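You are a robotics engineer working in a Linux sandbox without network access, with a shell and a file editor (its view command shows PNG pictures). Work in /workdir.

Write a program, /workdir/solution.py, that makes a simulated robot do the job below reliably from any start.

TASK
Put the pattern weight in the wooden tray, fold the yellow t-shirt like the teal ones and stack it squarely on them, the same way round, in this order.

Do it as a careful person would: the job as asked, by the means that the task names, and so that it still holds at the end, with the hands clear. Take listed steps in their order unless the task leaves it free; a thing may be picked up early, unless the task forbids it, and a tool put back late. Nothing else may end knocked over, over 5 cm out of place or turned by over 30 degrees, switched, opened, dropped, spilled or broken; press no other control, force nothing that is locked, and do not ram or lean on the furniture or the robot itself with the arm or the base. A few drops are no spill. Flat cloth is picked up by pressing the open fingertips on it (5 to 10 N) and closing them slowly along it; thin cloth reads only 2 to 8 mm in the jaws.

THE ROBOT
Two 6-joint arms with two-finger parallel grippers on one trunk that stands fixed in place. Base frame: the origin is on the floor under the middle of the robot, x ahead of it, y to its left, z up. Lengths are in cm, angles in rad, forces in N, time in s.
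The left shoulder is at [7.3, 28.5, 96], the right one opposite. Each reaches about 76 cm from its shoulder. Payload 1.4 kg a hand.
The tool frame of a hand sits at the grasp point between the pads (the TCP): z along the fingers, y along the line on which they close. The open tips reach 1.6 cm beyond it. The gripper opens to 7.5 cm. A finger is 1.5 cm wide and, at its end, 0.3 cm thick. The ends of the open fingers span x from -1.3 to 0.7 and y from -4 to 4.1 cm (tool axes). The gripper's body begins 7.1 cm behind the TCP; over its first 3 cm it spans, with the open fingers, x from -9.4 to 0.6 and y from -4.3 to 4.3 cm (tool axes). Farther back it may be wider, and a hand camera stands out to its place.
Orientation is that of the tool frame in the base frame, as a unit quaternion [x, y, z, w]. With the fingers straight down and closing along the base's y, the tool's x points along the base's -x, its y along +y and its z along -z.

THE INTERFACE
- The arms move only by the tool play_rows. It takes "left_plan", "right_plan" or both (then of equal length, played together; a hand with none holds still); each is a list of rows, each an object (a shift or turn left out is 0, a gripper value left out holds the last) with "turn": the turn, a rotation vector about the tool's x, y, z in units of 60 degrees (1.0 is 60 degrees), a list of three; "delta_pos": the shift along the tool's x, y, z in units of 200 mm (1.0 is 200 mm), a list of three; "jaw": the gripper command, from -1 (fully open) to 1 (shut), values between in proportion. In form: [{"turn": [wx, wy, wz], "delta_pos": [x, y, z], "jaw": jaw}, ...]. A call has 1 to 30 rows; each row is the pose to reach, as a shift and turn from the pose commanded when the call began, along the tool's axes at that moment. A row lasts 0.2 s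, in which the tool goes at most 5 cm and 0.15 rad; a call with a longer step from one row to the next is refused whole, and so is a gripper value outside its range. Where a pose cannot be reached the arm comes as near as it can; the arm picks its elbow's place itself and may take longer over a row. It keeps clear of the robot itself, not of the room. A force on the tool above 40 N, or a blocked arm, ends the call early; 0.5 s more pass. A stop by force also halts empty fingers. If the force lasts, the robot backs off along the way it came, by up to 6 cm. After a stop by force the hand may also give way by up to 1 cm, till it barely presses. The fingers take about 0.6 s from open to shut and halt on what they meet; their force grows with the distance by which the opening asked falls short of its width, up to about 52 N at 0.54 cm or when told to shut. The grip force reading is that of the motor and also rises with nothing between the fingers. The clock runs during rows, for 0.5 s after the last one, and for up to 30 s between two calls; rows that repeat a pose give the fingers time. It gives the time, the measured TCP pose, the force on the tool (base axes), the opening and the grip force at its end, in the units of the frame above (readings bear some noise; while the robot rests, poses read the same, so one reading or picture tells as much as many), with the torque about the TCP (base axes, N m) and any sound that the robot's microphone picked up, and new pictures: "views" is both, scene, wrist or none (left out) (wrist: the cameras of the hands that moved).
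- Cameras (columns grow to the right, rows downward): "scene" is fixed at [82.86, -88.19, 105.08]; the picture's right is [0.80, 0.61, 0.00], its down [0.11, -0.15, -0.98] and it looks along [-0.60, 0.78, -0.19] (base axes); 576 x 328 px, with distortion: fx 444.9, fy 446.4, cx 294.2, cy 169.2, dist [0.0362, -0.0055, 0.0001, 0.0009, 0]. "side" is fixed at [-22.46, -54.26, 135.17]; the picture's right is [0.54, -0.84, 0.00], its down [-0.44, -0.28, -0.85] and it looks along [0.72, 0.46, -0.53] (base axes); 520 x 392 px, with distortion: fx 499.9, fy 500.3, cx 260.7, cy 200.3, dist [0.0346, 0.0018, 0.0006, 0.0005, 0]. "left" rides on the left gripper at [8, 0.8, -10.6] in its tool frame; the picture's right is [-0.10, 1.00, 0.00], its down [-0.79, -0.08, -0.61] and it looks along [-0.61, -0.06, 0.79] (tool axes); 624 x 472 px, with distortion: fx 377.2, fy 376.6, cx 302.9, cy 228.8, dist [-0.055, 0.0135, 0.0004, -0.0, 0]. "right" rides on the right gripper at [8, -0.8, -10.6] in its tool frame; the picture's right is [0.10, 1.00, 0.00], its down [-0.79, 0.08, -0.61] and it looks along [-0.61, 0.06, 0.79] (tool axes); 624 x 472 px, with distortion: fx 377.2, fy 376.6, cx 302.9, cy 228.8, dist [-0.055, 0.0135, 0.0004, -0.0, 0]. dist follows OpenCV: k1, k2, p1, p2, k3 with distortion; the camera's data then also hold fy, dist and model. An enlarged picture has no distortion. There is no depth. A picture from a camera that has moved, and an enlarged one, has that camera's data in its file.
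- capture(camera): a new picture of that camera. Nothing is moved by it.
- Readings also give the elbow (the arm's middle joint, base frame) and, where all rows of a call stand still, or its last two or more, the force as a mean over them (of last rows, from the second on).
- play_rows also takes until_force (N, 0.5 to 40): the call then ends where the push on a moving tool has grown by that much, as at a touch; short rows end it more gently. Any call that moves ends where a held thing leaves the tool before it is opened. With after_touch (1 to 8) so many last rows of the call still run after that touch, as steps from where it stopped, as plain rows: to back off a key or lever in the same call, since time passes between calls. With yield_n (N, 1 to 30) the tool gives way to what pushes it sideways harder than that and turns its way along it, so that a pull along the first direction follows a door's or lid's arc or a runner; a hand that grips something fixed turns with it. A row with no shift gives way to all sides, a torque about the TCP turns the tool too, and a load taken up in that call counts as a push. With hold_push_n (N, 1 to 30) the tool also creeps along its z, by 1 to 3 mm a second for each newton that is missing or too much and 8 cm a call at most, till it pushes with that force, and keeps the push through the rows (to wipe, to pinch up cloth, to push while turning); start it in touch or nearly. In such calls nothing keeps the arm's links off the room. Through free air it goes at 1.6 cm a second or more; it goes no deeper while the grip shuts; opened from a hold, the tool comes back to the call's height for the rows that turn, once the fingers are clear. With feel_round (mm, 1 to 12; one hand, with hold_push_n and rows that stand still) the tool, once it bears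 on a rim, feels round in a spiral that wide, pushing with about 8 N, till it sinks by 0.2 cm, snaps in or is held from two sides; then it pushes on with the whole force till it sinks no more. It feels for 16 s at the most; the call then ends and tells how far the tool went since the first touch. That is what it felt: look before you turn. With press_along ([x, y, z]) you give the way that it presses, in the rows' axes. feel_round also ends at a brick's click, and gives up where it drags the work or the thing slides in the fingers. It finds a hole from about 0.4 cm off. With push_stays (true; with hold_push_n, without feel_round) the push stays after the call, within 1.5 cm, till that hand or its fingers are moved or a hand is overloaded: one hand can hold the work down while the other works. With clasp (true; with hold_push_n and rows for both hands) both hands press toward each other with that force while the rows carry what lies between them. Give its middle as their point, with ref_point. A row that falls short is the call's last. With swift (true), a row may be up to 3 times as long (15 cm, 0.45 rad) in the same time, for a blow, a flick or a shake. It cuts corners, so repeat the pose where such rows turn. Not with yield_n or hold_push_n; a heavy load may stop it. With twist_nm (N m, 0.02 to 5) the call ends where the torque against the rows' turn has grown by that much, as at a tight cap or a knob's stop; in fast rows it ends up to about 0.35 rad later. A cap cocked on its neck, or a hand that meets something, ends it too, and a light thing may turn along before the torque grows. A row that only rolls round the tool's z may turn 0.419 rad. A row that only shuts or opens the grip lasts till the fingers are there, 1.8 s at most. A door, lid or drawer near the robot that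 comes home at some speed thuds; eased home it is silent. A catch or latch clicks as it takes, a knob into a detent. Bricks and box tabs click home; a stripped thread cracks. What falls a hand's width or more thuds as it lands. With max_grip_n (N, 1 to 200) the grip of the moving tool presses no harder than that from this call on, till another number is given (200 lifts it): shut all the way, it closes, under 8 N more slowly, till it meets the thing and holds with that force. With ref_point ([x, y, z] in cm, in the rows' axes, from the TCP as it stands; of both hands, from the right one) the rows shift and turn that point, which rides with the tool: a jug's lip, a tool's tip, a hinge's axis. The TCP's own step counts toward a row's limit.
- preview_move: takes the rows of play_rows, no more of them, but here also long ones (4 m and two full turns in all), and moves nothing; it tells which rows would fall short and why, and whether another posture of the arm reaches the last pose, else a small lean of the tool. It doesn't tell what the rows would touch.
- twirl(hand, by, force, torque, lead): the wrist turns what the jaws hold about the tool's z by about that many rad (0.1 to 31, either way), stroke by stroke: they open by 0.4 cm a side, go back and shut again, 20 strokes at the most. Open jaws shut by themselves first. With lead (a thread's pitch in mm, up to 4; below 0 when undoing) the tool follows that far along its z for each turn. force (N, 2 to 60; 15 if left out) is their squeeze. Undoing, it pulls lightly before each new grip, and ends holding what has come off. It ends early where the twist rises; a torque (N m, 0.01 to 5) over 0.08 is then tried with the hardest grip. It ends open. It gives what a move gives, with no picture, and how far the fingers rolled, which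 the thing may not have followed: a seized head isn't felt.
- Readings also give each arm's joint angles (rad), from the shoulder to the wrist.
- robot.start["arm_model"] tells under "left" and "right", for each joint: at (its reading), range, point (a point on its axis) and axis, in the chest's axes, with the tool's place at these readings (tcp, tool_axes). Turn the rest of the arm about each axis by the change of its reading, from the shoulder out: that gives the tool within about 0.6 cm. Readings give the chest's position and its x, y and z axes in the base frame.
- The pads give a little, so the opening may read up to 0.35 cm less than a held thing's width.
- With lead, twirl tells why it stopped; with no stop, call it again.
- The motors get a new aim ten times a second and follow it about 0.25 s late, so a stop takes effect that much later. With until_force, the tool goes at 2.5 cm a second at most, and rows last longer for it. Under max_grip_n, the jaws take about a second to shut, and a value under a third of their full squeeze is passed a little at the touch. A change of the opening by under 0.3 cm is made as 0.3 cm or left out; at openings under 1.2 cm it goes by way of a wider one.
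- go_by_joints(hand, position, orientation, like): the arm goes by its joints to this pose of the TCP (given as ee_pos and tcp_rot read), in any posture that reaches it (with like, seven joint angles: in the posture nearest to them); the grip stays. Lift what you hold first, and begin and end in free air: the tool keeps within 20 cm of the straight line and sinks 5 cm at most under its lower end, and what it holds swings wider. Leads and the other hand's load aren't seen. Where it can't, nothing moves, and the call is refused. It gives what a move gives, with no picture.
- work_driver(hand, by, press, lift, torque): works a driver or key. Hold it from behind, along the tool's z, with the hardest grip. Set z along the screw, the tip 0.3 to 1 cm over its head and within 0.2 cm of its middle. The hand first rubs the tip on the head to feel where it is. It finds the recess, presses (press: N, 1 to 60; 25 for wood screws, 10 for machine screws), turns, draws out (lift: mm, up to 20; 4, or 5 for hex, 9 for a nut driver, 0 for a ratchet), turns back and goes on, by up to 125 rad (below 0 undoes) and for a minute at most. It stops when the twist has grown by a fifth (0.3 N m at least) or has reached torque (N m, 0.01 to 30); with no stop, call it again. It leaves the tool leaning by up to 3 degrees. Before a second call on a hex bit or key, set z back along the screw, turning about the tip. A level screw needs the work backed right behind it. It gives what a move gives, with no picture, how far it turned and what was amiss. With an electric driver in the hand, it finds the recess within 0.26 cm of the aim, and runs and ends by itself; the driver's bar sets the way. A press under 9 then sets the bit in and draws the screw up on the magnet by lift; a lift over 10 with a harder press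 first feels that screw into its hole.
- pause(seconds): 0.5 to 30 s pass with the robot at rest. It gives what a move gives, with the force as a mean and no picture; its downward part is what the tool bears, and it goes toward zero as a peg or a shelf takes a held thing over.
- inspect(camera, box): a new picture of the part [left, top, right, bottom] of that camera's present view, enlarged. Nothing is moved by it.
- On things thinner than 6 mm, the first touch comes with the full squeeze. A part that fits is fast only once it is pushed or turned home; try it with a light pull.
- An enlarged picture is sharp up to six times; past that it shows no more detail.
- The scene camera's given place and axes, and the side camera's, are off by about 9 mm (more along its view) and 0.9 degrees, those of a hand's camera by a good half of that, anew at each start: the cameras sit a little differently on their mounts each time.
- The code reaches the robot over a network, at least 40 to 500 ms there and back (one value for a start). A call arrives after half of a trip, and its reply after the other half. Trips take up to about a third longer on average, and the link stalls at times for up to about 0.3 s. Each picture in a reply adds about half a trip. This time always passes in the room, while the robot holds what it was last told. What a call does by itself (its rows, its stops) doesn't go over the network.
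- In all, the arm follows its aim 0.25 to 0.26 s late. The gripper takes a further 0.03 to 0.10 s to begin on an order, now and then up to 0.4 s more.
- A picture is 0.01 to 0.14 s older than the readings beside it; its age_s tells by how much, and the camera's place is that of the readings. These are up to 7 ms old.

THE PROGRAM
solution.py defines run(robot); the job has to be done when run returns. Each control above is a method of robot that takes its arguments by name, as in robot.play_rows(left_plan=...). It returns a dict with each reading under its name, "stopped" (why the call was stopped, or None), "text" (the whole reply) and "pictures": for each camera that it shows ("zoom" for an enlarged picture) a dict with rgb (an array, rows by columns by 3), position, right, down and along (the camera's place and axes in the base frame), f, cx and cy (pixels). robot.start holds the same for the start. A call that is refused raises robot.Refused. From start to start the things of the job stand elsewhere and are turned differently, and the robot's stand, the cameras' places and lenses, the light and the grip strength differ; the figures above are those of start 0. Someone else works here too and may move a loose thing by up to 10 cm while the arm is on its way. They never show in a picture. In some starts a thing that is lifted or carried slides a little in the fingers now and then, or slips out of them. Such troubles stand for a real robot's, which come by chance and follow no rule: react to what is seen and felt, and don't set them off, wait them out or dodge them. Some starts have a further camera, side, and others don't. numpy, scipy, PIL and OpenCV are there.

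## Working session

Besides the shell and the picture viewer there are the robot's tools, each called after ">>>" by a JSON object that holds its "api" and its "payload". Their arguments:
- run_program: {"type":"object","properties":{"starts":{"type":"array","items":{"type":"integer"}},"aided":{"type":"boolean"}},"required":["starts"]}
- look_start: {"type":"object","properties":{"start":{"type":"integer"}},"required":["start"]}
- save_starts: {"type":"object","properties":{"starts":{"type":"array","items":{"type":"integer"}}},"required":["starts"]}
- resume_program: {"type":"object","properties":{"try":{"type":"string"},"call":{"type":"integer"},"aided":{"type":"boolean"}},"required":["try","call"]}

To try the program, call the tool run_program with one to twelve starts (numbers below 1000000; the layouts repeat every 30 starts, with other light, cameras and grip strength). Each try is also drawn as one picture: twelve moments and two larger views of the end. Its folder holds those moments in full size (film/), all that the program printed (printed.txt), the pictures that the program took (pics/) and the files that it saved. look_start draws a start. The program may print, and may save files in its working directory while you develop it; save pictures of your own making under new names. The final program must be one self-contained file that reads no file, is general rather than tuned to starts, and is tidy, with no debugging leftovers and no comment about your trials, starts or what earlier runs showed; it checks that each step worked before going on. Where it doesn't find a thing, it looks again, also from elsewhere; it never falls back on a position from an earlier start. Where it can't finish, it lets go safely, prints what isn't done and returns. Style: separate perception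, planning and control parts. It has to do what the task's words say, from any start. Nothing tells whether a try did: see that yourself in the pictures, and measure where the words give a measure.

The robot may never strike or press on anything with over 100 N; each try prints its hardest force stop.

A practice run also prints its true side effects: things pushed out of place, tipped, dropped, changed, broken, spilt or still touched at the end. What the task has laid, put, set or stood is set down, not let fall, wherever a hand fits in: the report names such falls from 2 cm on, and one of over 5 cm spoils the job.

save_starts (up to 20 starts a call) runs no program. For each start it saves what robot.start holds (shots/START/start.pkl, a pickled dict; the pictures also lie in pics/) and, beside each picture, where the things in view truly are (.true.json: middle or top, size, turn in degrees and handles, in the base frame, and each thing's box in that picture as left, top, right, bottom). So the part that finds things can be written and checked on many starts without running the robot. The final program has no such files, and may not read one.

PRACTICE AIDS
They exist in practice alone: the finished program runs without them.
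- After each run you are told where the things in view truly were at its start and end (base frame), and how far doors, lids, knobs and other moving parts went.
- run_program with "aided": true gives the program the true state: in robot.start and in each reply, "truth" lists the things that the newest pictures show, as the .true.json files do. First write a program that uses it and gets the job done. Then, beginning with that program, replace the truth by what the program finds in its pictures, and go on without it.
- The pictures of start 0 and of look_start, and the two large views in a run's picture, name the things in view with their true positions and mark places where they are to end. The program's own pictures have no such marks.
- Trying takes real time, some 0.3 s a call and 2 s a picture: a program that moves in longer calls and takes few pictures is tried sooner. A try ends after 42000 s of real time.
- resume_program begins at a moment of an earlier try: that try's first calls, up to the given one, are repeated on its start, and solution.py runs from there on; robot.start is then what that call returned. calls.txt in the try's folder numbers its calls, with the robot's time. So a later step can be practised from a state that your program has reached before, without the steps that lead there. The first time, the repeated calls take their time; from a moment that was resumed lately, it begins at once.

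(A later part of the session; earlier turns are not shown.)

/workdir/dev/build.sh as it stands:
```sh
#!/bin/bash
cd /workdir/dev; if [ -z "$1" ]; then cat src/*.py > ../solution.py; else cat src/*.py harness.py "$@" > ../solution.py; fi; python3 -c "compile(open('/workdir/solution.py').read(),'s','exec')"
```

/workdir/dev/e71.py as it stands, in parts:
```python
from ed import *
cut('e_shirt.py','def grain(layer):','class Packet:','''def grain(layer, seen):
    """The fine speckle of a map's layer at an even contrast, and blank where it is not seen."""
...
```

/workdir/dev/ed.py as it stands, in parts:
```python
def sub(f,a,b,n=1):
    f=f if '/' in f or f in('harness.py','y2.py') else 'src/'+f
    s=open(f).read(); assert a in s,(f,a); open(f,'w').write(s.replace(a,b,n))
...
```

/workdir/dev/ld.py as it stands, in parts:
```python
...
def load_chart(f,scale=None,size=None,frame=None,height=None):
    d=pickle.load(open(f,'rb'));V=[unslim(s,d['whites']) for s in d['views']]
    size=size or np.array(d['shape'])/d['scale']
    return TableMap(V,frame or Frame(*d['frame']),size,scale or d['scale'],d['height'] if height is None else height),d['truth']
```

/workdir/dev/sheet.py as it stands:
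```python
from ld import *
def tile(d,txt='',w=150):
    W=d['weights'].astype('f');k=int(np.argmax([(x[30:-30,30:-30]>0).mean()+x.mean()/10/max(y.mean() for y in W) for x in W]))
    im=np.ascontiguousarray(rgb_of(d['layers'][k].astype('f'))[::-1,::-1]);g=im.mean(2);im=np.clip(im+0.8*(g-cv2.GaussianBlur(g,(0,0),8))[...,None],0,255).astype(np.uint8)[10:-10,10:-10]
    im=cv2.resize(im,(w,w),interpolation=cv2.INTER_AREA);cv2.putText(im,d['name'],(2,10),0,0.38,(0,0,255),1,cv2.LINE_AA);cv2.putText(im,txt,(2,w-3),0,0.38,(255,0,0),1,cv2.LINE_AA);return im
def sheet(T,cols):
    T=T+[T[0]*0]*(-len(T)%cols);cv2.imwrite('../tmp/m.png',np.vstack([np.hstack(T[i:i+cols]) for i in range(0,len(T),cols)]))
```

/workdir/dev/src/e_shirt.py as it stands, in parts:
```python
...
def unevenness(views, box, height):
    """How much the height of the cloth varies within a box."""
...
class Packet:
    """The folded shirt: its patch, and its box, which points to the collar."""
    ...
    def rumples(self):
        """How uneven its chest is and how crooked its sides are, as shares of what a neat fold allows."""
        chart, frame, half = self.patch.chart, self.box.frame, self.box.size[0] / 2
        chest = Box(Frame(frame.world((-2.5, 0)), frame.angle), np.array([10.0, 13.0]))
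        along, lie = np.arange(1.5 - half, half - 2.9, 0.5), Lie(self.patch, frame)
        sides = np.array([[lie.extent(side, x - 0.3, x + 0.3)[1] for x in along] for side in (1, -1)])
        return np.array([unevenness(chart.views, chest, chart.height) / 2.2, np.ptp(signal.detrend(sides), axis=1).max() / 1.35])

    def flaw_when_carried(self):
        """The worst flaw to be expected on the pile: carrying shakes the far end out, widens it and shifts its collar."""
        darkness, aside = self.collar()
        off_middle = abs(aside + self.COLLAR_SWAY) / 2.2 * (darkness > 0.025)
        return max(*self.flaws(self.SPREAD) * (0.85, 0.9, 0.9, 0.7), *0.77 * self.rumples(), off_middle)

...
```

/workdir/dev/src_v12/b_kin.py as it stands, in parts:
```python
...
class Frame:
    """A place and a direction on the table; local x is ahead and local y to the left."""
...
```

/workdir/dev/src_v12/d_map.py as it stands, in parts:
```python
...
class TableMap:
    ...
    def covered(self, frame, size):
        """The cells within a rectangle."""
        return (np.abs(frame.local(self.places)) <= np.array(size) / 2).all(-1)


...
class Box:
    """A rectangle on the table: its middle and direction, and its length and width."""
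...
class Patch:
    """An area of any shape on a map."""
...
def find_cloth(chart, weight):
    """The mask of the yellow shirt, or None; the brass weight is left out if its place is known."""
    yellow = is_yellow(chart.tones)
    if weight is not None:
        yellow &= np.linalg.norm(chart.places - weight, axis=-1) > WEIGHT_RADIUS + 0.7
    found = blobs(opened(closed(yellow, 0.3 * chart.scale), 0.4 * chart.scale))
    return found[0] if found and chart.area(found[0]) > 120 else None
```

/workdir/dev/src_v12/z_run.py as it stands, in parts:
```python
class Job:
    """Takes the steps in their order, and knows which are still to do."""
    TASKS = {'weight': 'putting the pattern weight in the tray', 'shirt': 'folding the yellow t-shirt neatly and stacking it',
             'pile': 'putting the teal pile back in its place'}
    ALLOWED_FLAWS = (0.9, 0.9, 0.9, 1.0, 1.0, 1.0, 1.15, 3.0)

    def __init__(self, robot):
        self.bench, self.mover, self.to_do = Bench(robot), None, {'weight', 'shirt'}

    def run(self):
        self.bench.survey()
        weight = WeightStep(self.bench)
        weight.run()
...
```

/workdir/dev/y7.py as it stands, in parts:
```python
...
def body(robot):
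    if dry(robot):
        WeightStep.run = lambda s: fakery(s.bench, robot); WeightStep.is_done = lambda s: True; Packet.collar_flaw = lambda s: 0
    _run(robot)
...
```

View /workdir/tmp/m2.png

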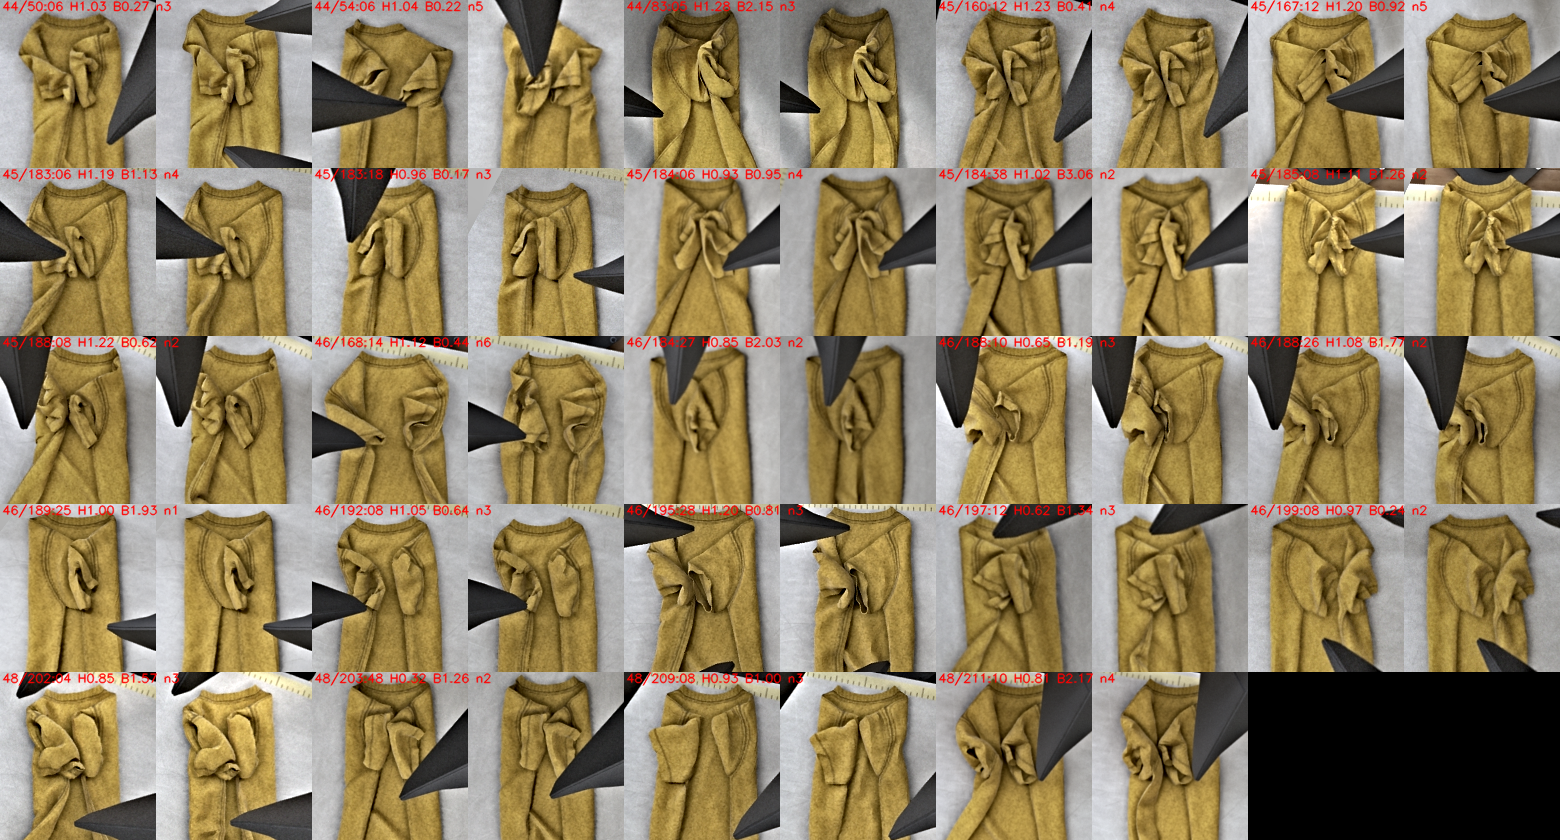

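View /workdir/tmp/m.png

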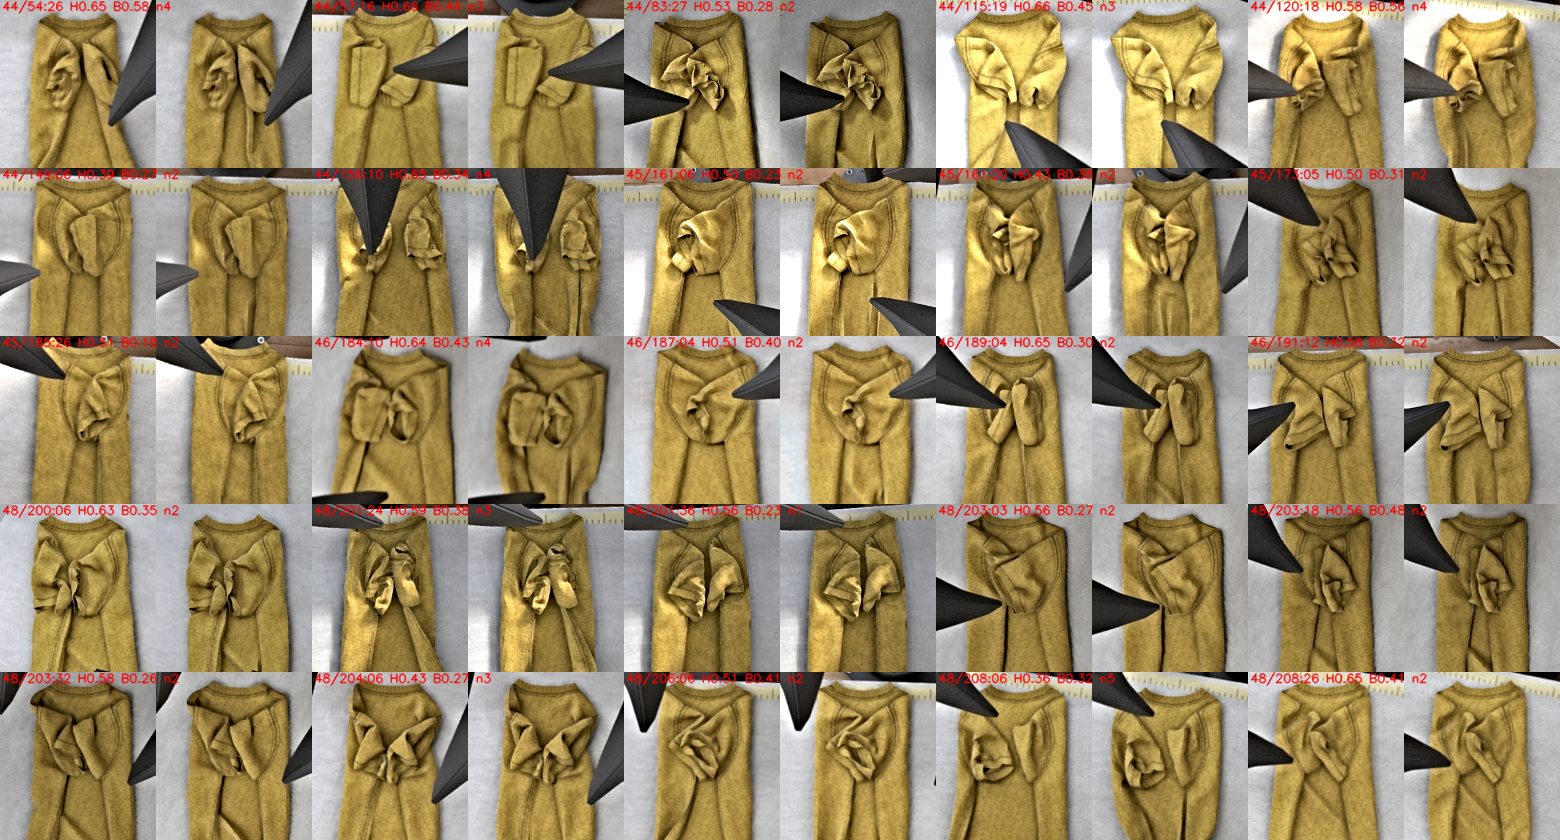

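```bash
cd /workdir/dev; cat > e72.py <<'EOF'
from ed import *
sub('z_run.py','(0.9, 0.9, 0.9, 1.0, 1.0, 1.0, 1.15, 3.0)','(0.9, 0.9, 0.9, 0.95, 0.95, 1.0, 1.0, 1.0, 1.15, 3.0)')
sub('./y7.py','Packet.collar_flaw = lambda s: 0','Packet.collar_flaw = lambda s: 0; _u = unevenness; globals()["unevenness"] = lambda *a: 0 * _u(*a)')
EOF
PYTHONPATH=. python3 e72.py; ./build.sh y7.py; ./dry.sh 0 27; cat > t71.py <<'EOF'
from sheet import *
import warnings; warnings.simplefilter('error')
# the new checks on odd inputs: heaps, flat shirts, one view, two equal views
n=0
for f in sorted(glob.glob('../runs/048_start20[357]/ch*.pkl'))[::2]:
    ch,_=load_chart(f);m=find_cloth(ch,None)
    if m is None: continue
    for a in (0,1.5):
        P=Packet(Patch(ch,m),a);r=P.flaw_when_carried();assert np.isfinite(r);n+=1
print(n,unevenness(ch.views[:1],P.box,1),unevenness(ch.views[:1]*2,P.box,1),unevenness(ch.views,Box(Frame(np.array([300.,0]),0),P.box.size),1))
for size in ((3,45),(4.5,30),(5,30)):
    try: print(size,Packet(Patch(ch,ch.covered(ch.frame,size)),ch.frame.angle).rumples())
    except Exception as e: print(size,repr(e))
EOF
python3 t71.py
```

```text
Not done: folding the yellow t-shirt neatly and stacking it. real 36 0 473.79999999999995 
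Not done: folding the yellow t-shirt neatly and stacking it. real 36 27 410.60000000000014 
120 0.0 0.0 0.0
(3, 45) ValueError('cannot reshape array of size 0 into shape (0,newaxis)')
(4.5, 30) ValueError('cannot reshape array of size 0 into shape (0,newaxis)')
(5, 30) [0.79 0.  ]Exception ignored in: <_io.FileIO name='../runs/048_start203/ch01_run.pkl' mode='rb' closefd=True>
Traceback (most recent call last):
  File "/workdir/dev/ld.py", line 12, in load_chart
    d=pickle.load(open(f,'rb'));V=[unslim(s,d['whites']) for s in d['views']]
ResourceWarning: unclosed file <_io.BufferedReader name='../runs/048_start203/ch01_run.pkl'>
Exception ignored in: <_io.FileIO name='../runs/048_start203/ch03_run.pkl' mode='rb' closefd=True>
Traceback (most recent call last):
  File "/workdir/dev/ld.py", line 12, in load_chart
    d=pickle.load(open(f,'rb'));V=[unslim(s,d['whites']) for s in d['views']]
ResourceWarning: unclosed file <_io.BufferedReader name='../runs/048_start203/ch03_run.pkl'>
Exception ignored in: <_io.FileIO name='../runs/048_start203/ch05_tuck_.pkl' mode='rb' closefd=True>
Traceback (most recent call last):
  File "/workdir/dev/ld.py", line 12, in load_chart
    d=pickle.load(open(f,'rb'));V=[unslim(s,d['whites']) for s in d['views']]
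ResourceWarning: unclosed file <_io.BufferedReader name='../runs/048_start203/ch05_tuck_.pkl'>
Exception ignored in: <_io.FileIO name='../runs/048_start203/ch07_run.pkl' mode='rb' closefd=True>
Traceback (most recent call last):
  File "/workdir/dev/ld.py", line 12, in load_chart
    d=pickle.load(open(f,'rb'));V=[unslim(s,d['whites']) for s in d['views']]
ResourceWarning: unclosed file <_io.BufferedReader name='../runs/048_start203/ch07_run.pkl'>
Exception ignored in: <_io.FileIO name='../runs/048_start203/ch09_run.pkl' mode='rb' closefd=True>
Traceback (most recent call last):
  File "/workdir/dev/ld.py", line 12, in load_chart
    d=pickle.load(open(f,'rb'));V=[unslim(s,d['whites']) for s in d['views']]
ResourceWarning: unclosed file <_io.BufferedReader name='../runs/048_start203/ch09_run.pkl'>
Exception ignored in: <_io.FileIO name='../runs/048_start203/ch11_run.pkl' mode='rb' closefd=True>
Traceback (most recent call last):
  File "/workdir/dev/ld.py", line 12, in load_chart
    d=pickle.load(open(f,'rb'));V=[unslim(s,d['whites']) for s in d['views']]
ResourceWarning: unclosed file <_io.BufferedReader name='../runs/048_start203/ch11_run.pkl'>
Exception ignored in: <_io.FileIO name='../runs/048_start203/ch13_run.pkl' mode='rb' closefd=True>
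Traceback (most recent call last):
  File "/workdir/dev/ld.py", line 12, in load_chart
    d=pickle.load(open(f,'rb'));V=[unslim(s,d['whites']) for s in d['views']]
ResourceWarning: unclosed file <_io.BufferedReader name='../runs/048_start203/ch13_run.pkl'>
Exception ignored in: <_io.FileIO name='../runs/048_start203/ch15_run.pkl' mode='rb' closefd=True>
Traceback (most recent call last):
  File "/workdir/dev/ld.py", line 12, in load_chart
    d=pickle.load(open(f,'rb'));V=[unslim(s,d['whites']) for s in d['views']]
ResourceWarning: unclosed file <_io.BufferedReader name='../runs/048_start203/ch15_run.pkl'>
Exception ignored in: <_io.FileIO name='../runs/048_start203/ch17_run.pkl' mode='rb' closefd=True>
Traceback (most recent call last):
  File "/workdir/dev/ld.py", line 12, in load_chart
    d=pickle.load(open(f,'rb'));V=[unslim(s,d['whites']) for s in d['views']]
ResourceWarning: unclosed file <_io.BufferedReader name='../runs/048_start203/ch17_run.pkl'>
Exception ignored in: <_io.FileIO name='../runs/048_start203/ch19_tuck_.pkl' mode='rb' closefd=True>
Traceback (most recent call last):
  File "/workdir/dev/ld.py", line 12, in load_chart
    d=pickle.load(open(f,'rb'));V=[unslim(s,d['whites']) for s in d['views']]
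ResourceWarning: unclosed file <_io.BufferedReader name='../runs/048_start203/ch19_tuck_.pkl'>
Exception ignored in: <_io.FileIO name='../runs/048_start203/ch21_run.pkl' mode='rb' closefd=True>
Traceback (most recent call last):
  File "/workdir/dev/ld.py", line 12, in load_chart
    d=pickle.load(open(f,'rb'));V=[unslim(s,d['whites']) for s in d['views']]
ResourceWarning: unclosed file <_io.BufferedReader name='../runs/048_start203/ch21_run.pkl'>
Exception ignored in: <_io.FileIO name='../runs/048_start203/ch23_flaw.pkl' mode='rb' closefd=True>
Traceback (most recent call last):
  File "/workdir/dev/ld.py", line 12, in load_chart
    d=pickle.load(open(f,'rb'));V=[unslim(s,d['whites']) for s in d['views']]
ResourceWarning: unclosed file <_io.BufferedReader name='../runs/048_start203/ch23_flaw.pkl'>
Exception ignored in: <_io.FileIO name='../runs/048_start203/ch25_run.pkl' mode='rb' closefd=True>
Traceback (most recent call last):
  File "/workdir/dev/ld.py", line 12, in load_chart
    d=pickle.load(open(f,'rb'));V=[unslim(s,d['whites']) for s in d['views']]
ResourceWarning: unclosed file <_io.BufferedReader name='../runs/048_start203/ch25_run.pkl'>
Exception ignored in: <_io.FileIO name='../runs/048_start203/ch27_run.pkl' mode='rb' closefd=True>
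Traceback (most recent call last):
  File "/workdir/dev/ld.py", line 12, in load_chart
    d=pickle.load(open(f,'rb'));V=[unslim(s,d['whites']) for s in d['views']]
ResourceWarning: unclosed file <_io.BufferedReader name='../runs/048_start203/ch27_run.pkl'>
Exception ignored in: <_io.FileIO name='../runs/048_start203/ch29_run.pkl' mode='rb' closefd=True>
Traceback (most recent call last):
  File "/workdir/dev/ld.py", line 12, in load_chart
    d=pickle.load(open(f,'rb'));V=[unslim(s,d['whites']) for s in d['views']]
ResourceWarning: unclosed file <_io.BufferedReader name='../runs/048_start203/ch29_run.pkl'>
Exception ignored in: <_io.FileIO name='../runs/048_start203/ch31_run.pkl' mode='rb' closefd=True>
Traceback (most recent call last):
  File "/workdir/dev/ld.py", line 12, in load_chart
    d=pickle.load(open(f,'rb'));V=[unslim(s,d['whites']) for s in d['views']]
ResourceWarning: unclosed file <_io.BufferedReader name='../runs/048_start203/ch31_run.pkl'>
Exception ignored in: <_io.FileIO name='../runs/048_start203/ch33_tuck_.pkl' mode='rb' closefd=True>
Traceback (most recent call last):
  File "/workdir/dev/ld.py", line 12, in load_chart
    d=pickle.load(open(f,'rb'));V=[unslim(s,d['whites']) for s in d['views']]
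ResourceWarning: unclosed file <_io.BufferedReader name='../runs/048_start203/ch33_tuck_.pkl'>
Exception ignored in: <_io.FileIO name='../runs/048_start203/ch35_run.pkl' mode='rb' closefd=True>
Traceback (most recent call last):
  File "/workdir/dev/ld.py", line 12, in load_chart
    d=pickle.load(open(f,'rb'));V=[unslim(s,d['whites']) for s in d['views']]
ResourceWarning: unclosed file <_io.BufferedReader name='../runs/048_start203/ch35_run.pkl'>
Exception ignored in: <_io.FileIO name='../runs/048_start203/ch37_flaw.pkl' mode='rb' closefd=True>
Traceback (most recent call last):
  File "/workdir/dev/ld.py", line 12, in load_chart
    d=pickle.load(open(f,'rb'));V=[unslim(s,d['whites']) for s in d['views']]
ResourceWarning: unclosed file <_io.BufferedReader name='../runs/048_start203/ch37_flaw.pkl'>
Exception ignored in: <_io.FileIO name='../runs/048_start203/ch39_run.pkl' mode='rb' closefd=True>
Traceback (most recent call last):
  File "/workdir/dev/ld.py", line 12, in load_chart
    d=pickle.load(open(f,'rb'));V=[unslim(s,d['whites']) for s in d['views']]
ResourceWarning: unclosed file <_io.BufferedReader name='../runs/048_start203/ch39_run.pkl'>
Exception ignored in: <_io.FileIO name='../runs/048_start203/ch41_run.pkl' mode='rb' closefd=True>
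Traceback (most recent call last):
  File "/workdir/dev/ld.py", line 12, in load_chart
    d=pickle.load(open(f,'rb'));V=[unslim(s,d['whites']) for s in d['views']]
ResourceWarning: unclosed file <_io.BufferedReader name='../runs/048_start203/ch41_run.pkl'>
Exception ignored in: <_io.FileIO name='../runs/048_start203/ch43_run.pkl' mode='rb' closefd=True>
Traceback (most recent call last):
  File "/workdir/dev/ld.py", line 12, in load_chart
    d=pickle.load(open(f,'rb'));V=[unslim(s,d['whites']) for s in d['views']]
ResourceWarning: unclosed file <_io.BufferedReader name='../runs/048_start203/ch43_run.pkl'>
Exception ignored in: <_io.FileIO name='../runs/048_start203/ch45_hand_.pkl' mode='rb' closefd=True>
Traceback (most recent call last):
  File "/workdir/dev/ld.py", line 12, in load_chart
    d=pickle.load(open(f,'rb'));V=[unslim(s,d['whites']) for s in d['views']]
ResourceWarning: unclosed file <_io.BufferedReader name='../runs/048_start203/ch45_hand_.pkl'>
Exception ignored in: <_io.FileIO name='../runs/048_start203/ch47_run.pkl' mode='rb' closefd=True>
Traceback (most recent call last):
  File "/workdir/dev/ld.py", line 12, in load_chart
    d=pickle.load(open(f,'rb'));V=[unslim(s,d['whites']) for s in d['views']]
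ResourceWarning: unclosed file <_io.BufferedReader name='../runs/048_start203/ch47_run.pkl'>
Exception ignored in: <_io.FileIO name='../runs/048_start203/ch49_tuck_.pkl' mode='rb' closefd=True>
Traceback (most recent call last):
  File "/workdir/dev/ld.py", line 12, in load_chart
    d=pickle.load(open(f,'rb'));V=[unslim(s,d['whites']) for s in d['views']]
ResourceWarning: unclosed file <_io.BufferedReader name='../runs/048_start203/ch49_tuck_.pkl'>
Exception ignored in: <_io.FileIO name='../runs/048_start203/ch51_run.pkl' mode='rb' closefd=True>
Traceback (most recent call last):
  File "/workdir/dev/ld.py", line 12, in load_chart
    d=pickle.load(open(f,'rb'));V=[unslim(s,d['whites']) for s in d['views']]
ResourceWarning: unclosed file <_io.BufferedReader name='../runs/048_start203/ch51_run.pkl'>
Exception ignored in: <_io.FileIO name='../runs/048_start205/ch02_hand_.pkl' mode='rb' closefd=True>
Traceback (most recent call last):
  File "/workdir/dev/ld.py", line 12, in load_chart
    d=pickle.load(open(f,'rb'));V=[unslim(s,d['whites']) for s in d['views']]
ResourceWarning: unclosed file <_io.BufferedReader name='../runs/048_start205/ch02_hand_.pkl'>
Exception ignored in: <_io.FileIO name='../runs/048_start205/ch04_run.pkl' mode='rb' closefd=True>
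Traceback (most recent call last):
  File "/workdir/dev/ld.py", line 12, in load_chart
    d=pickle.load(open(f,'rb'));V=[unslim(s,d['whites']) for s in d['views']]
ResourceWarning: unclosed file <_io.BufferedReader name='../runs/048_start205/ch04_run.pkl'>
Exception ignored in: <_io.FileIO name='../runs/048_start205/ch06_run.pkl' mode='rb' closefd=True>
Traceback (most recent call last):
  File "/workdir/dev/ld.py", line 12, in load_chart
    d=pickle.load(open(f,'rb'));V=[unslim(s,d['whites']) for s in d['views']]
ResourceWarning: unclosed file <_io.BufferedReader name='../runs/048_start205/ch06_run.pkl'>
Exception ignored in: <_io.FileIO name='../runs/048_start205/ch08_tuck_.pkl' mode='rb' closefd=True>
Traceback (most recent call last):
  File "/workdir/dev/ld.py", line 12, in load_chart
    d=pickle.load(open(f,'rb'));V=[unslim(s,d['whites']) for s in d['views']]
ResourceWarning: unclosed file <_io.BufferedReader name='../runs/048_start205/ch08_tuck_.pkl'>
Exception ignored in: <_io.FileIO name='../runs/048_start205/ch10_run.pkl' mode='rb' closefd=True>
Traceback (most recent call last):
  File "/workdir/dev/ld.py", line 12, in load_chart
    d=pickle.load(open(f,'rb'));V=[unslim(s,d['whites']) for s in d['views']]
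ResourceWarning: unclosed file <_io.BufferedReader name='../runs/048_start205/ch10_run.pkl'>
Exception ignored in: <_io.FileIO name='../runs/048_start205/ch12_run.pkl' mode='rb' closefd=True>
Traceback (most recent call last):
  File "/workdir/dev/ld.py", line 12, in load_chart
    d=pickle.load(open(f,'rb'));V=[unslim(s,d['whites']) for s in d['views']]
ResourceWarning: unclosed file <_io.BufferedReader name='../runs/048_start205/ch12_run.pkl'>
Exception ignored in: <_io.FileIO name='../runs/048_start205/ch14_run.pkl' mode='rb' closefd=True>
Traceback (most recent call last):
  File "/workdir/dev/ld.py", line 12, in load_chart
    d=pickle.load(open(f,'rb'));V=[unslim(s,d['whites']) for s in d['views']]
ResourceWarning: unclosed file <_io.BufferedReader name='../runs/048_start205/ch14_run.pkl'>
Exception ignored in: <_io.FileIO name='../runs/048_start205/ch16_run.pkl' mode='rb' closefd=True>
Traceback (most recent call last):
  File "/workdir/dev/ld.py", line 12, in load_chart
    d=pickle.load(open(f,'rb'));V=[unslim(s,d['whites']) for s in d['views']]
ResourceWarning: unclosed file <_io.BufferedReader name='../runs/048_start205/ch16_run.pkl'>
Exception ignored in: <_io.FileIO name='../runs/048_start205/ch18_run.pkl' mode='rb' closefd=True>
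Traceback (most recent call last):
  File "/workdir/dev/ld.py", line 12, in load_chart
    d=pickle.load(open(f,'rb'));V=[unslim(s,d['whites']) for s in d['views']]
ResourceWarning: unclosed file <_io.BufferedReader name='../runs/048_start205/ch18_run.pkl'>
Exception ignored in: <_io.FileIO name='../runs/048_start207/ch01_run.pkl' mode='rb' closefd=True>
Traceback (most recent call last):
  File "/workdir/dev/ld.py", line 12, in load_chart
    d=pickle.load(open(f,'rb'));V=[unslim(s,d['whites']) for s in d['views']]
ResourceWarning: unclosed file <_io.BufferedReader name='../runs/048_start207/ch01_run.pkl'>
Exception ignored in: <_io.FileIO name='../runs/048_start207/ch03_run.pkl' mode='rb' closefd=True>
Traceback (most recent call last):
  File "/workdir/dev/ld.py", line 12, in load_chart
    d=pickle.load(open(f,'rb'));V=[unslim(s,d['whites']) for s in d['views']]
ResourceWarning: unclosed file <_io.BufferedReader name='../runs/048_start207/ch03_run.pkl'>
Exception ignored in: <_io.FileIO name='../runs/048_start207/ch05_run.pkl' mode='rb' closefd=True>
Traceback (most recent call last):
  File "/workdir/dev/ld.py", line 12, in load_chart
    d=pickle.load(open(f,'rb'));V=[unslim(s,d['whites']) for s in d['views']]
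ResourceWarning: unclosed file <_io.BufferedReader name='../runs/048_start207/ch05_run.pkl'>
Exception ignored in: <_io.FileIO name='../runs/048_start207/ch07_run.pkl' mode='rb' closefd=True>
Traceback (most recent call last):
  File "/workdir/dev/ld.py", line 12, in load_chart
    d=pickle.load(open(f,'rb'));V=[unslim(s,d['whites']) for s in d['views']]
ResourceWarning: unclosed file <_io.BufferedReader name='../runs/048_start207/ch07_run.pkl'>
Exception ignored in: <_io.FileIO name='../runs/048_start207/ch09_run.pkl' mode='rb' closefd=True>
Traceback (most recent call last):
  File "/workdir/dev/ld.py", line 12, in load_chart
    d=pickle.load(open(f,'rb'));V=[unslim(s,d['whites']) for s in d['views']]
ResourceWarning: unclosed file <_io.BufferedReader name='../runs/048_start207/ch09_run.pkl'>
Exception ignored in: <_io.FileIO name='../runs/048_start207/ch11_run.pkl' mode='rb' closefd=True>
Traceback (most recent call last):
  File "/workdir/dev/ld.py", line 12, in load_chart
    d=pickle.load(open(f,'rb'));V=[unslim(s,d['whites']) for s in d['views']]
ResourceWarning: unclosed file <_io.BufferedReader name='../runs/048_start207/ch11_run.pkl'>
Exception ignored in: <_io.FileIO name='../runs/048_start207/ch13_run.pkl' mode='rb' closefd=True>
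Traceback (most recent call last):
  File "/workdir/dev/ld.py", line 12, in load_chart
    d=pickle.load(open(f,'rb'));V=[unslim(s,d['whites']) for s in d['views']]
ResourceWarning: unclosed file <_io.BufferedReader name='../runs/048_start207/ch13_run.pkl'>
Exception ignored in: <_io.FileIO name='../runs/048_start207/ch15_hand_.pkl' mode='rb' closefd=True>
Traceback (most recent call last):
  File "/workdir/dev/ld.py", line 12, in load_chart
    d=pickle.load(open(f,'rb'));V=[unslim(s,d['whites']) for s in d['views']]
ResourceWarning: unclosed file <_io.BufferedReader name='../runs/048_start207/ch15_hand_.pkl'>
Exception ignored in: <_io.FileIO name='../runs/048_start207/ch17_run.pkl' mode='rb' closefd=True>
Traceback (most recent call last):
  File "/workdir/dev/ld.py", line 12, in load_chart
    d=pickle.load(open(f,'rb'));V=[unslim(s,d['whites']) for s in d['views']]
ResourceWarning: unclosed file <_io.BufferedReader name='../runs/048_start207/ch17_run.pkl'>
Exception ignored in: <_io.FileIO name='../runs/048_start207/ch19_hand_.pkl' mode='rb' closefd=True>
Traceback (most recent call last):
  File "/workdir/dev/ld.py", line 12, in load_chart
    d=pickle.load(open(f,'rb'));V=[unslim(s,d['whites']) for s in d['views']]
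ResourceWarning: unclosed file <_io.BufferedReader name='../runs/048_start207/ch19_hand_.pkl'>
Exception ignored in: <_io.FileIO name='../runs/048_start207/ch21_run.pkl' mode='rb' closefd=True>
Traceback (most recent call last):
  File "/workdir/dev/ld.py", line 12, in load_chart
    d=pickle.load(open(f,'rb'));V=[unslim(s,d['whites']) for s in d['views']]
ResourceWarning: unclosed file <_io.BufferedReader name='../runs/048_start207/ch21_run.pkl'>
Exception ignored in: <_io.FileIO name='../runs/048_start207/ch23_run.pkl' mode='rb' closefd=True>
Traceback (most recent call last):
  File "/workdir/dev/ld.py", line 12, in load_chart
    d=pickle.load(open(f,'rb'));V=[unslim(s,d['whites']) for s in d['views']]
ResourceWarning: unclosed file <_io.BufferedReader name='../runs/048_start207/ch23_run.pkl'>
Exception ignored in: <_io.FileIO name='../runs/048_start207/ch25_tuck_.pkl' mode='rb' closefd=True>
Traceback (most recent call last):
  File "/workdir/dev/ld.py", line 12, in load_chart
    d=pickle.load(open(f,'rb'));V=[unslim(s,d['whites']) for s in d['views']]
ResourceWarning: unclosed file <_io.BufferedReader name='../runs/048_start207/ch25_tuck_.pkl'>
Exception ignored in: <_io.FileIO name='../runs/048_start207/ch27_tuck_.pkl' mode='rb' closefd=True>
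Traceback (most recent call last):
  File "/workdir/dev/ld.py", line 12, in load_chart
    d=pickle.load(open(f,'rb'));V=[unslim(s,d['whites']) for s in d['views']]
ResourceWarning: unclosed file <_io.BufferedReader name='../runs/048_start207/ch27_tuck_.pkl'>
Exception ignored in: <_io.FileIO name='../runs/048_start207/ch29_run.pkl' mode='rb' closefd=True>
Traceback (most recent call last):
  File "/workdir/dev/ld.py", line 12, in load_chart
    d=pickle.load(open(f,'rb'));V=[unslim(s,d['whites']) for s in d['views']]
ResourceWarning: unclosed file <_io.BufferedReader name='../runs/048_start207/ch29_run.pkl'>
Exception ignored in: <_io.FileIO name='../runs/048_start207/ch31_hand_.pkl' mode='rb' closefd=True>
Traceback (most recent call last):
  File "/workdir/dev/ld.py", line 12, in load_chart
    d=pickle.load(open(f,'rb'));V=[unslim(s,d['whites']) for s in d['views']]
ResourceWarning: unclosed file <_io.BufferedReader name='../runs/048_start207/ch31_hand_.pkl'>
Exception ignored in: <_io.FileIO name='../runs/048_start207/ch33_run.pkl' mode='rb' closefd=True>
Traceback (most recent call last):
  File "/workdir/dev/ld.py", line 12, in load_chart
    d=pickle.load(open(f,'rb'));V=[unslim(s,d['whites']) for s in d['views']]
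ResourceWarning: unclosed file <_io.BufferedReader name='../runs/048_start207/ch33_run.pkl'>
Exception ignored in: <_io.FileIO name='../runs/048_start207/ch35_hand_.pkl' mode='rb' closefd=True>
Traceback (most recent call last):
  File "/workdir/dev/ld.py", line 12, in load_chart
    d=pickle.load(open(f,'rb'));V=[unslim(s,d['whites']) for s in d['views']]
ResourceWarning: unclosed file <_io.BufferedReader name='../runs/048_start207/ch35_hand_.pkl'>
Exception ignored in: <_io.FileIO name='../runs/048_start207/ch37_hand_.pkl' mode='rb' closefd=True>
Traceback (most recent call last):
  File "/workdir/dev/ld.py", line 12, in load_chart
    d=pickle.load(open(f,'rb'));V=[unslim(s,d['whites']) for s in d['views']]
ResourceWarning: unclosed file <_io.BufferedReader name='../runs/048_start207/ch37_hand_.pkl'>
Exception ignored in: <_io.FileIO name='../runs/048_start207/ch39_run.pkl' mode='rb' closefd=True>
Traceback (most recent call last):
  File "/workdir/dev/ld.py", line 12, in load_chart
    d=pickle.load(open(f,'rb'));V=[unslim(s,d['whites']) for s in d['views']]
ResourceWarning: unclosed file <_io.BufferedReader name='../runs/048_start207/ch39_run.pkl'>
Exception ignored in: <_io.FileIO name='../runs/048_start207/ch41_run.pkl' mode='rb' closefd=True>
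Traceback (most recent call last):
  File "/workdir/dev/ld.py", line 12, in load_chart
    d=pickle.load(open(f,'rb'));V=[unslim(s,d['whites']) for s in d['views']]
ResourceWarning: unclosed file <_io.BufferedReader name='../runs/048_start207/ch41_run.pkl'>
Exception ignored in: <_io.FileIO name='../runs/048_start207/ch43_run.pkl' mode='rb' closefd=True>
Traceback (most recent call last):
  File "/workdir/dev/ld.py", line 12, in load_chart
    d=pickle.load(open(f,'rb'));V=[unslim(s,d['whites']) for s in d['views']]
ResourceWarning: unclosed file <_io.BufferedReader name='../runs/048_start207/ch43_run.pkl'>
Exception ignored in: <_io.FileIO name='../runs/048_start207/ch45_tuck_.pkl' mode='rb' closefd=True>
Traceback (most recent call last):
  File "/workdir/dev/ld.py", line 12, in load_chart
    d=pickle.load(open(f,'rb'));V=[unslim(s,d['whites']) for s in d['views']]
ResourceWarning: unclosed file <_io.BufferedReader name='../runs/048_start207/ch45_tuck_.pkl'>
Exception ignored in: <_io.FileIO name='../runs/048_start207/ch47_tuck_.pkl' mode='rb' closefd=True>
Traceback (most recent call last):
  File "/workdir/dev/ld.py", line 12, in load_chart
    d=pickle.load(open(f,'rb'));V=[unslim(s,d['whites']) for s in d['views']]
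ResourceWarning: unclosed file <_io.BufferedReader name='../runs/048_start207/ch47_tuck_.pkl'>
Exception ignored in: <_io.FileIO name='../runs/048_start207/ch49_run.pkl' mode='rb' closefd=True>
Traceback (most recent call last):
  File "/workdir/dev/ld.py", line 12, in load_chart
    d=pickle.load(open(f,'rb'));V=[unslim(s,d['whites']) for s in d['views']]
ResourceWarning: unclosed file <_io.BufferedReader name='../runs/048_start207/ch49_run.pkl'>
```

```bash
cd /workdir/dev; cat > e73.py <<'EOF'
from ed import *
sub('e_shirt.py','np.arange(1.5 - half, half - 2.9, 0.5)','np.linspace(1.5 - half, half - 3.1, 30)')
EOF
PYTHONPATH=. python3 e73.py; grep -hE "^(RUMPLES|FLAWS|STACK|COLLAR)" ../tmp/fake0/log.txt | cut -c1-120; sed -i "s/^import warnings.*//" t71.py; python3 t71.py 2>&1 | tail -5; python3 t68.py 044 045 046 048 2>&1 | tail -1
```

```text
FLAWS [19.  16.8] 0.02 0.19 0.01 0.13 neck 0.001 [11.5  2.5]
RUMPLES 0.00 0.14
FLAWS [18.7 17.6] 0.50 0.15 0.14 0.29 neck 0.001 [ 9.3 -2.5]
RUMPLES 0.00 0.49
STACK 0.40 [-9.7  8.9] [-8.2  9.4] 1
FLAWS [18.9 19.5] 0.41 0.61 0.63 1.14 neck 0.002 [11.1 -0.5]
RUMPLES 0.00 1.30
STACK 0.87 [-10.7   8.2] [-8.7 10.7] 0
120 0.0 0.0 0.0
(3, 45) [0.79 0.  ]
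(4.5, 30) [0.79 0.  ]
(5, 30) [0.79 0.  ]
73 folds; 37 pass pre; 20 pass both
```

```bash
cd /workdir/dev; python3 t68.py 044 045 046 048 2>&1 | head -37 | awk '{print $1,$4,$9,$14,$NF}' | pr -3 -t -w 120
```

```text
48/208 0.32 0.42  f0.97			46/191 0.32 0.25 0.27 OK		46/187 0.41 0.70  OK
44/149 0.27 0.36 0.54 OK		48/201 0.38 0.58  OK			48/211 0.33 0.54 0.32 OK
48/204 0.27 0.32 0.51 OK		48/206 0.59 0.17 0.37 OK		44/115 0.53 0.85  f1.18
45/161 0.39 0.68 0.56 OK		48/200 0.35 0.35 0.44 OK		45/182 0.28 0.26 0.22 OK
48/208 0.34 0.76  OK			46/184 0.43 0.82  OK			46/195 0.52 1.76  f1.16
45/173 0.34 0.41 0.52 OK		46/189 0.49 1.92  f1.00			44/61 0.20 0.51 0.59 OK
45/161 0.23 0.67  f1.25			44/156 0.41 1.04 0.70 f1.04		46/160 0.47 0.57 0.37 OK
45/185 0.18 0.38 0.28 OK		48/208 0.38 0.48  f1.05			44/34 0.64 1.13 1.20 f1.03
44/83 0.28 0.46 0.47 OK			44/115 0.45 0.80  OK			45/168 0.92 0.52  f1.25
48/201 0.24 0.42 0.35 OK		44/57 0.43 0.57 0.37 OK			46/192 0.52 1.69  f1.13
48/203 0.48 3.91  f1.25			46/179 0.40 0.49 0.64 OK		45/183 0.17 0.32 0.23 OK
48/210 0.30 2.21 1.21 f0.79		48/201 0.33 1.22  f0.87			46/199 0.23 0.73 0.58 f0.83
48/203 0.26 0.50  f0.93
```

```bash
cd /workdir/dev; sed -i 's/half - 3.1, 30)/half - 3.8, 30)/; s|axis=1).max() / 1.35\]|axis=1).max() / 1.3]|' src/e_shirt.py; python3 t68.py 044 045 046 048 2>&1 | awk '{print $1,$4,$8,$13,$NF}' | pr -4 -t -w 130
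```

```text
48/208 0.32 0.46  f0.97		46/191 0.33 0.60 0.58 OK	48/211 0.37 0.58 0.59 OK	44/54 0.23 0.97	 f1.21
44/149 0.25 0.84 0.77 OK	48/201 0.36 0.67  OK		44/115 0.59 1.03  f1.18		46/192 0.67 1.06  f1.25
48/204 0.26 0.69 0.63 OK	48/200 0.37 0.71 0.71 OK	45/182 0.28 0.77 0.74 OK	46/168 0.35 1.35 1.43 f0.87
45/161 0.39 0.64 0.59 OK	46/184 0.46 0.61  OK		46/195 0.45 0.58  f1.16		46/188 1.18 0.82  f1.25
48/208 0.34 0.68  OK		46/189 0.25 0.52  f1.00		44/61 0.21 0.67 0.66 OK		45/167 0.51 0.82 0.94 OK
45/173 0.32 0.62 0.53 OK	44/156 0.43 0.81 0.86 f1.04	46/160 0.46 0.79 0.73 OK	46/195 0.79 1.30  f0.93
45/161 0.19 0.69  f1.25		48/208 0.25 0.47  f1.05		44/34 0.67 0.58 0.59 f1.03	45/188 0.65 0.99  f1.80
45/185 0.16 0.82 0.79 OK	48/207 0.50 0.96  f0.83		46/192 0.55 1.05  f1.13		45/185 1.23 0.73  f1.45
48/206 0.23 0.66 0.64 OK	44/115 0.43 0.87  OK		45/183 0.17 0.75 0.63 OK	46/197 1.42 0.66 0.64 OK
44/83 0.29 0.57 0.56 OK		44/57 0.43 0.74 0.87 OK		48/202 0.96 0.71 0.71 f0.84	46/188 1.70 1.02  f1.32
48/201 0.23 0.45 0.44 OK	46/179 0.42 0.71 0.69 OK	46/199 0.21 1.40 1.57 f0.83	46/189 2.01 1.67  f1.25
48/203 0.48 0.92  f1.25		44/134 0.70 0.83 0.86 OK	45/168 0.98 0.78  f1.25		46/184 2.08 0.83  f1.25
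48/210 0.23 0.79 0.85 OK	48/201 0.34 1.25  f0.87		48/209 1.02 0.90 0.94 f0.87	48/211 2.12 1.18  f0.77
48/203 0.29 0.71  f0.93		46/187 0.48 0.87  OK		44/50 0.28 1.11 1.12 f0.89	73 pass both  both
```

```bash
cd /workdir/dev; ./build.sh; rm -rf src_v13; cp -r src src_v13; md5sum ../solution.py; awk 'length>132' ../solution.py | wc -l; python3 -m pyflakes ../solution.py 2>&1 | head -3
```

```text
3a173ce568499035db18dc43d24fe8de  ../solution.py
0
python3.13: No module named pyflakes
```

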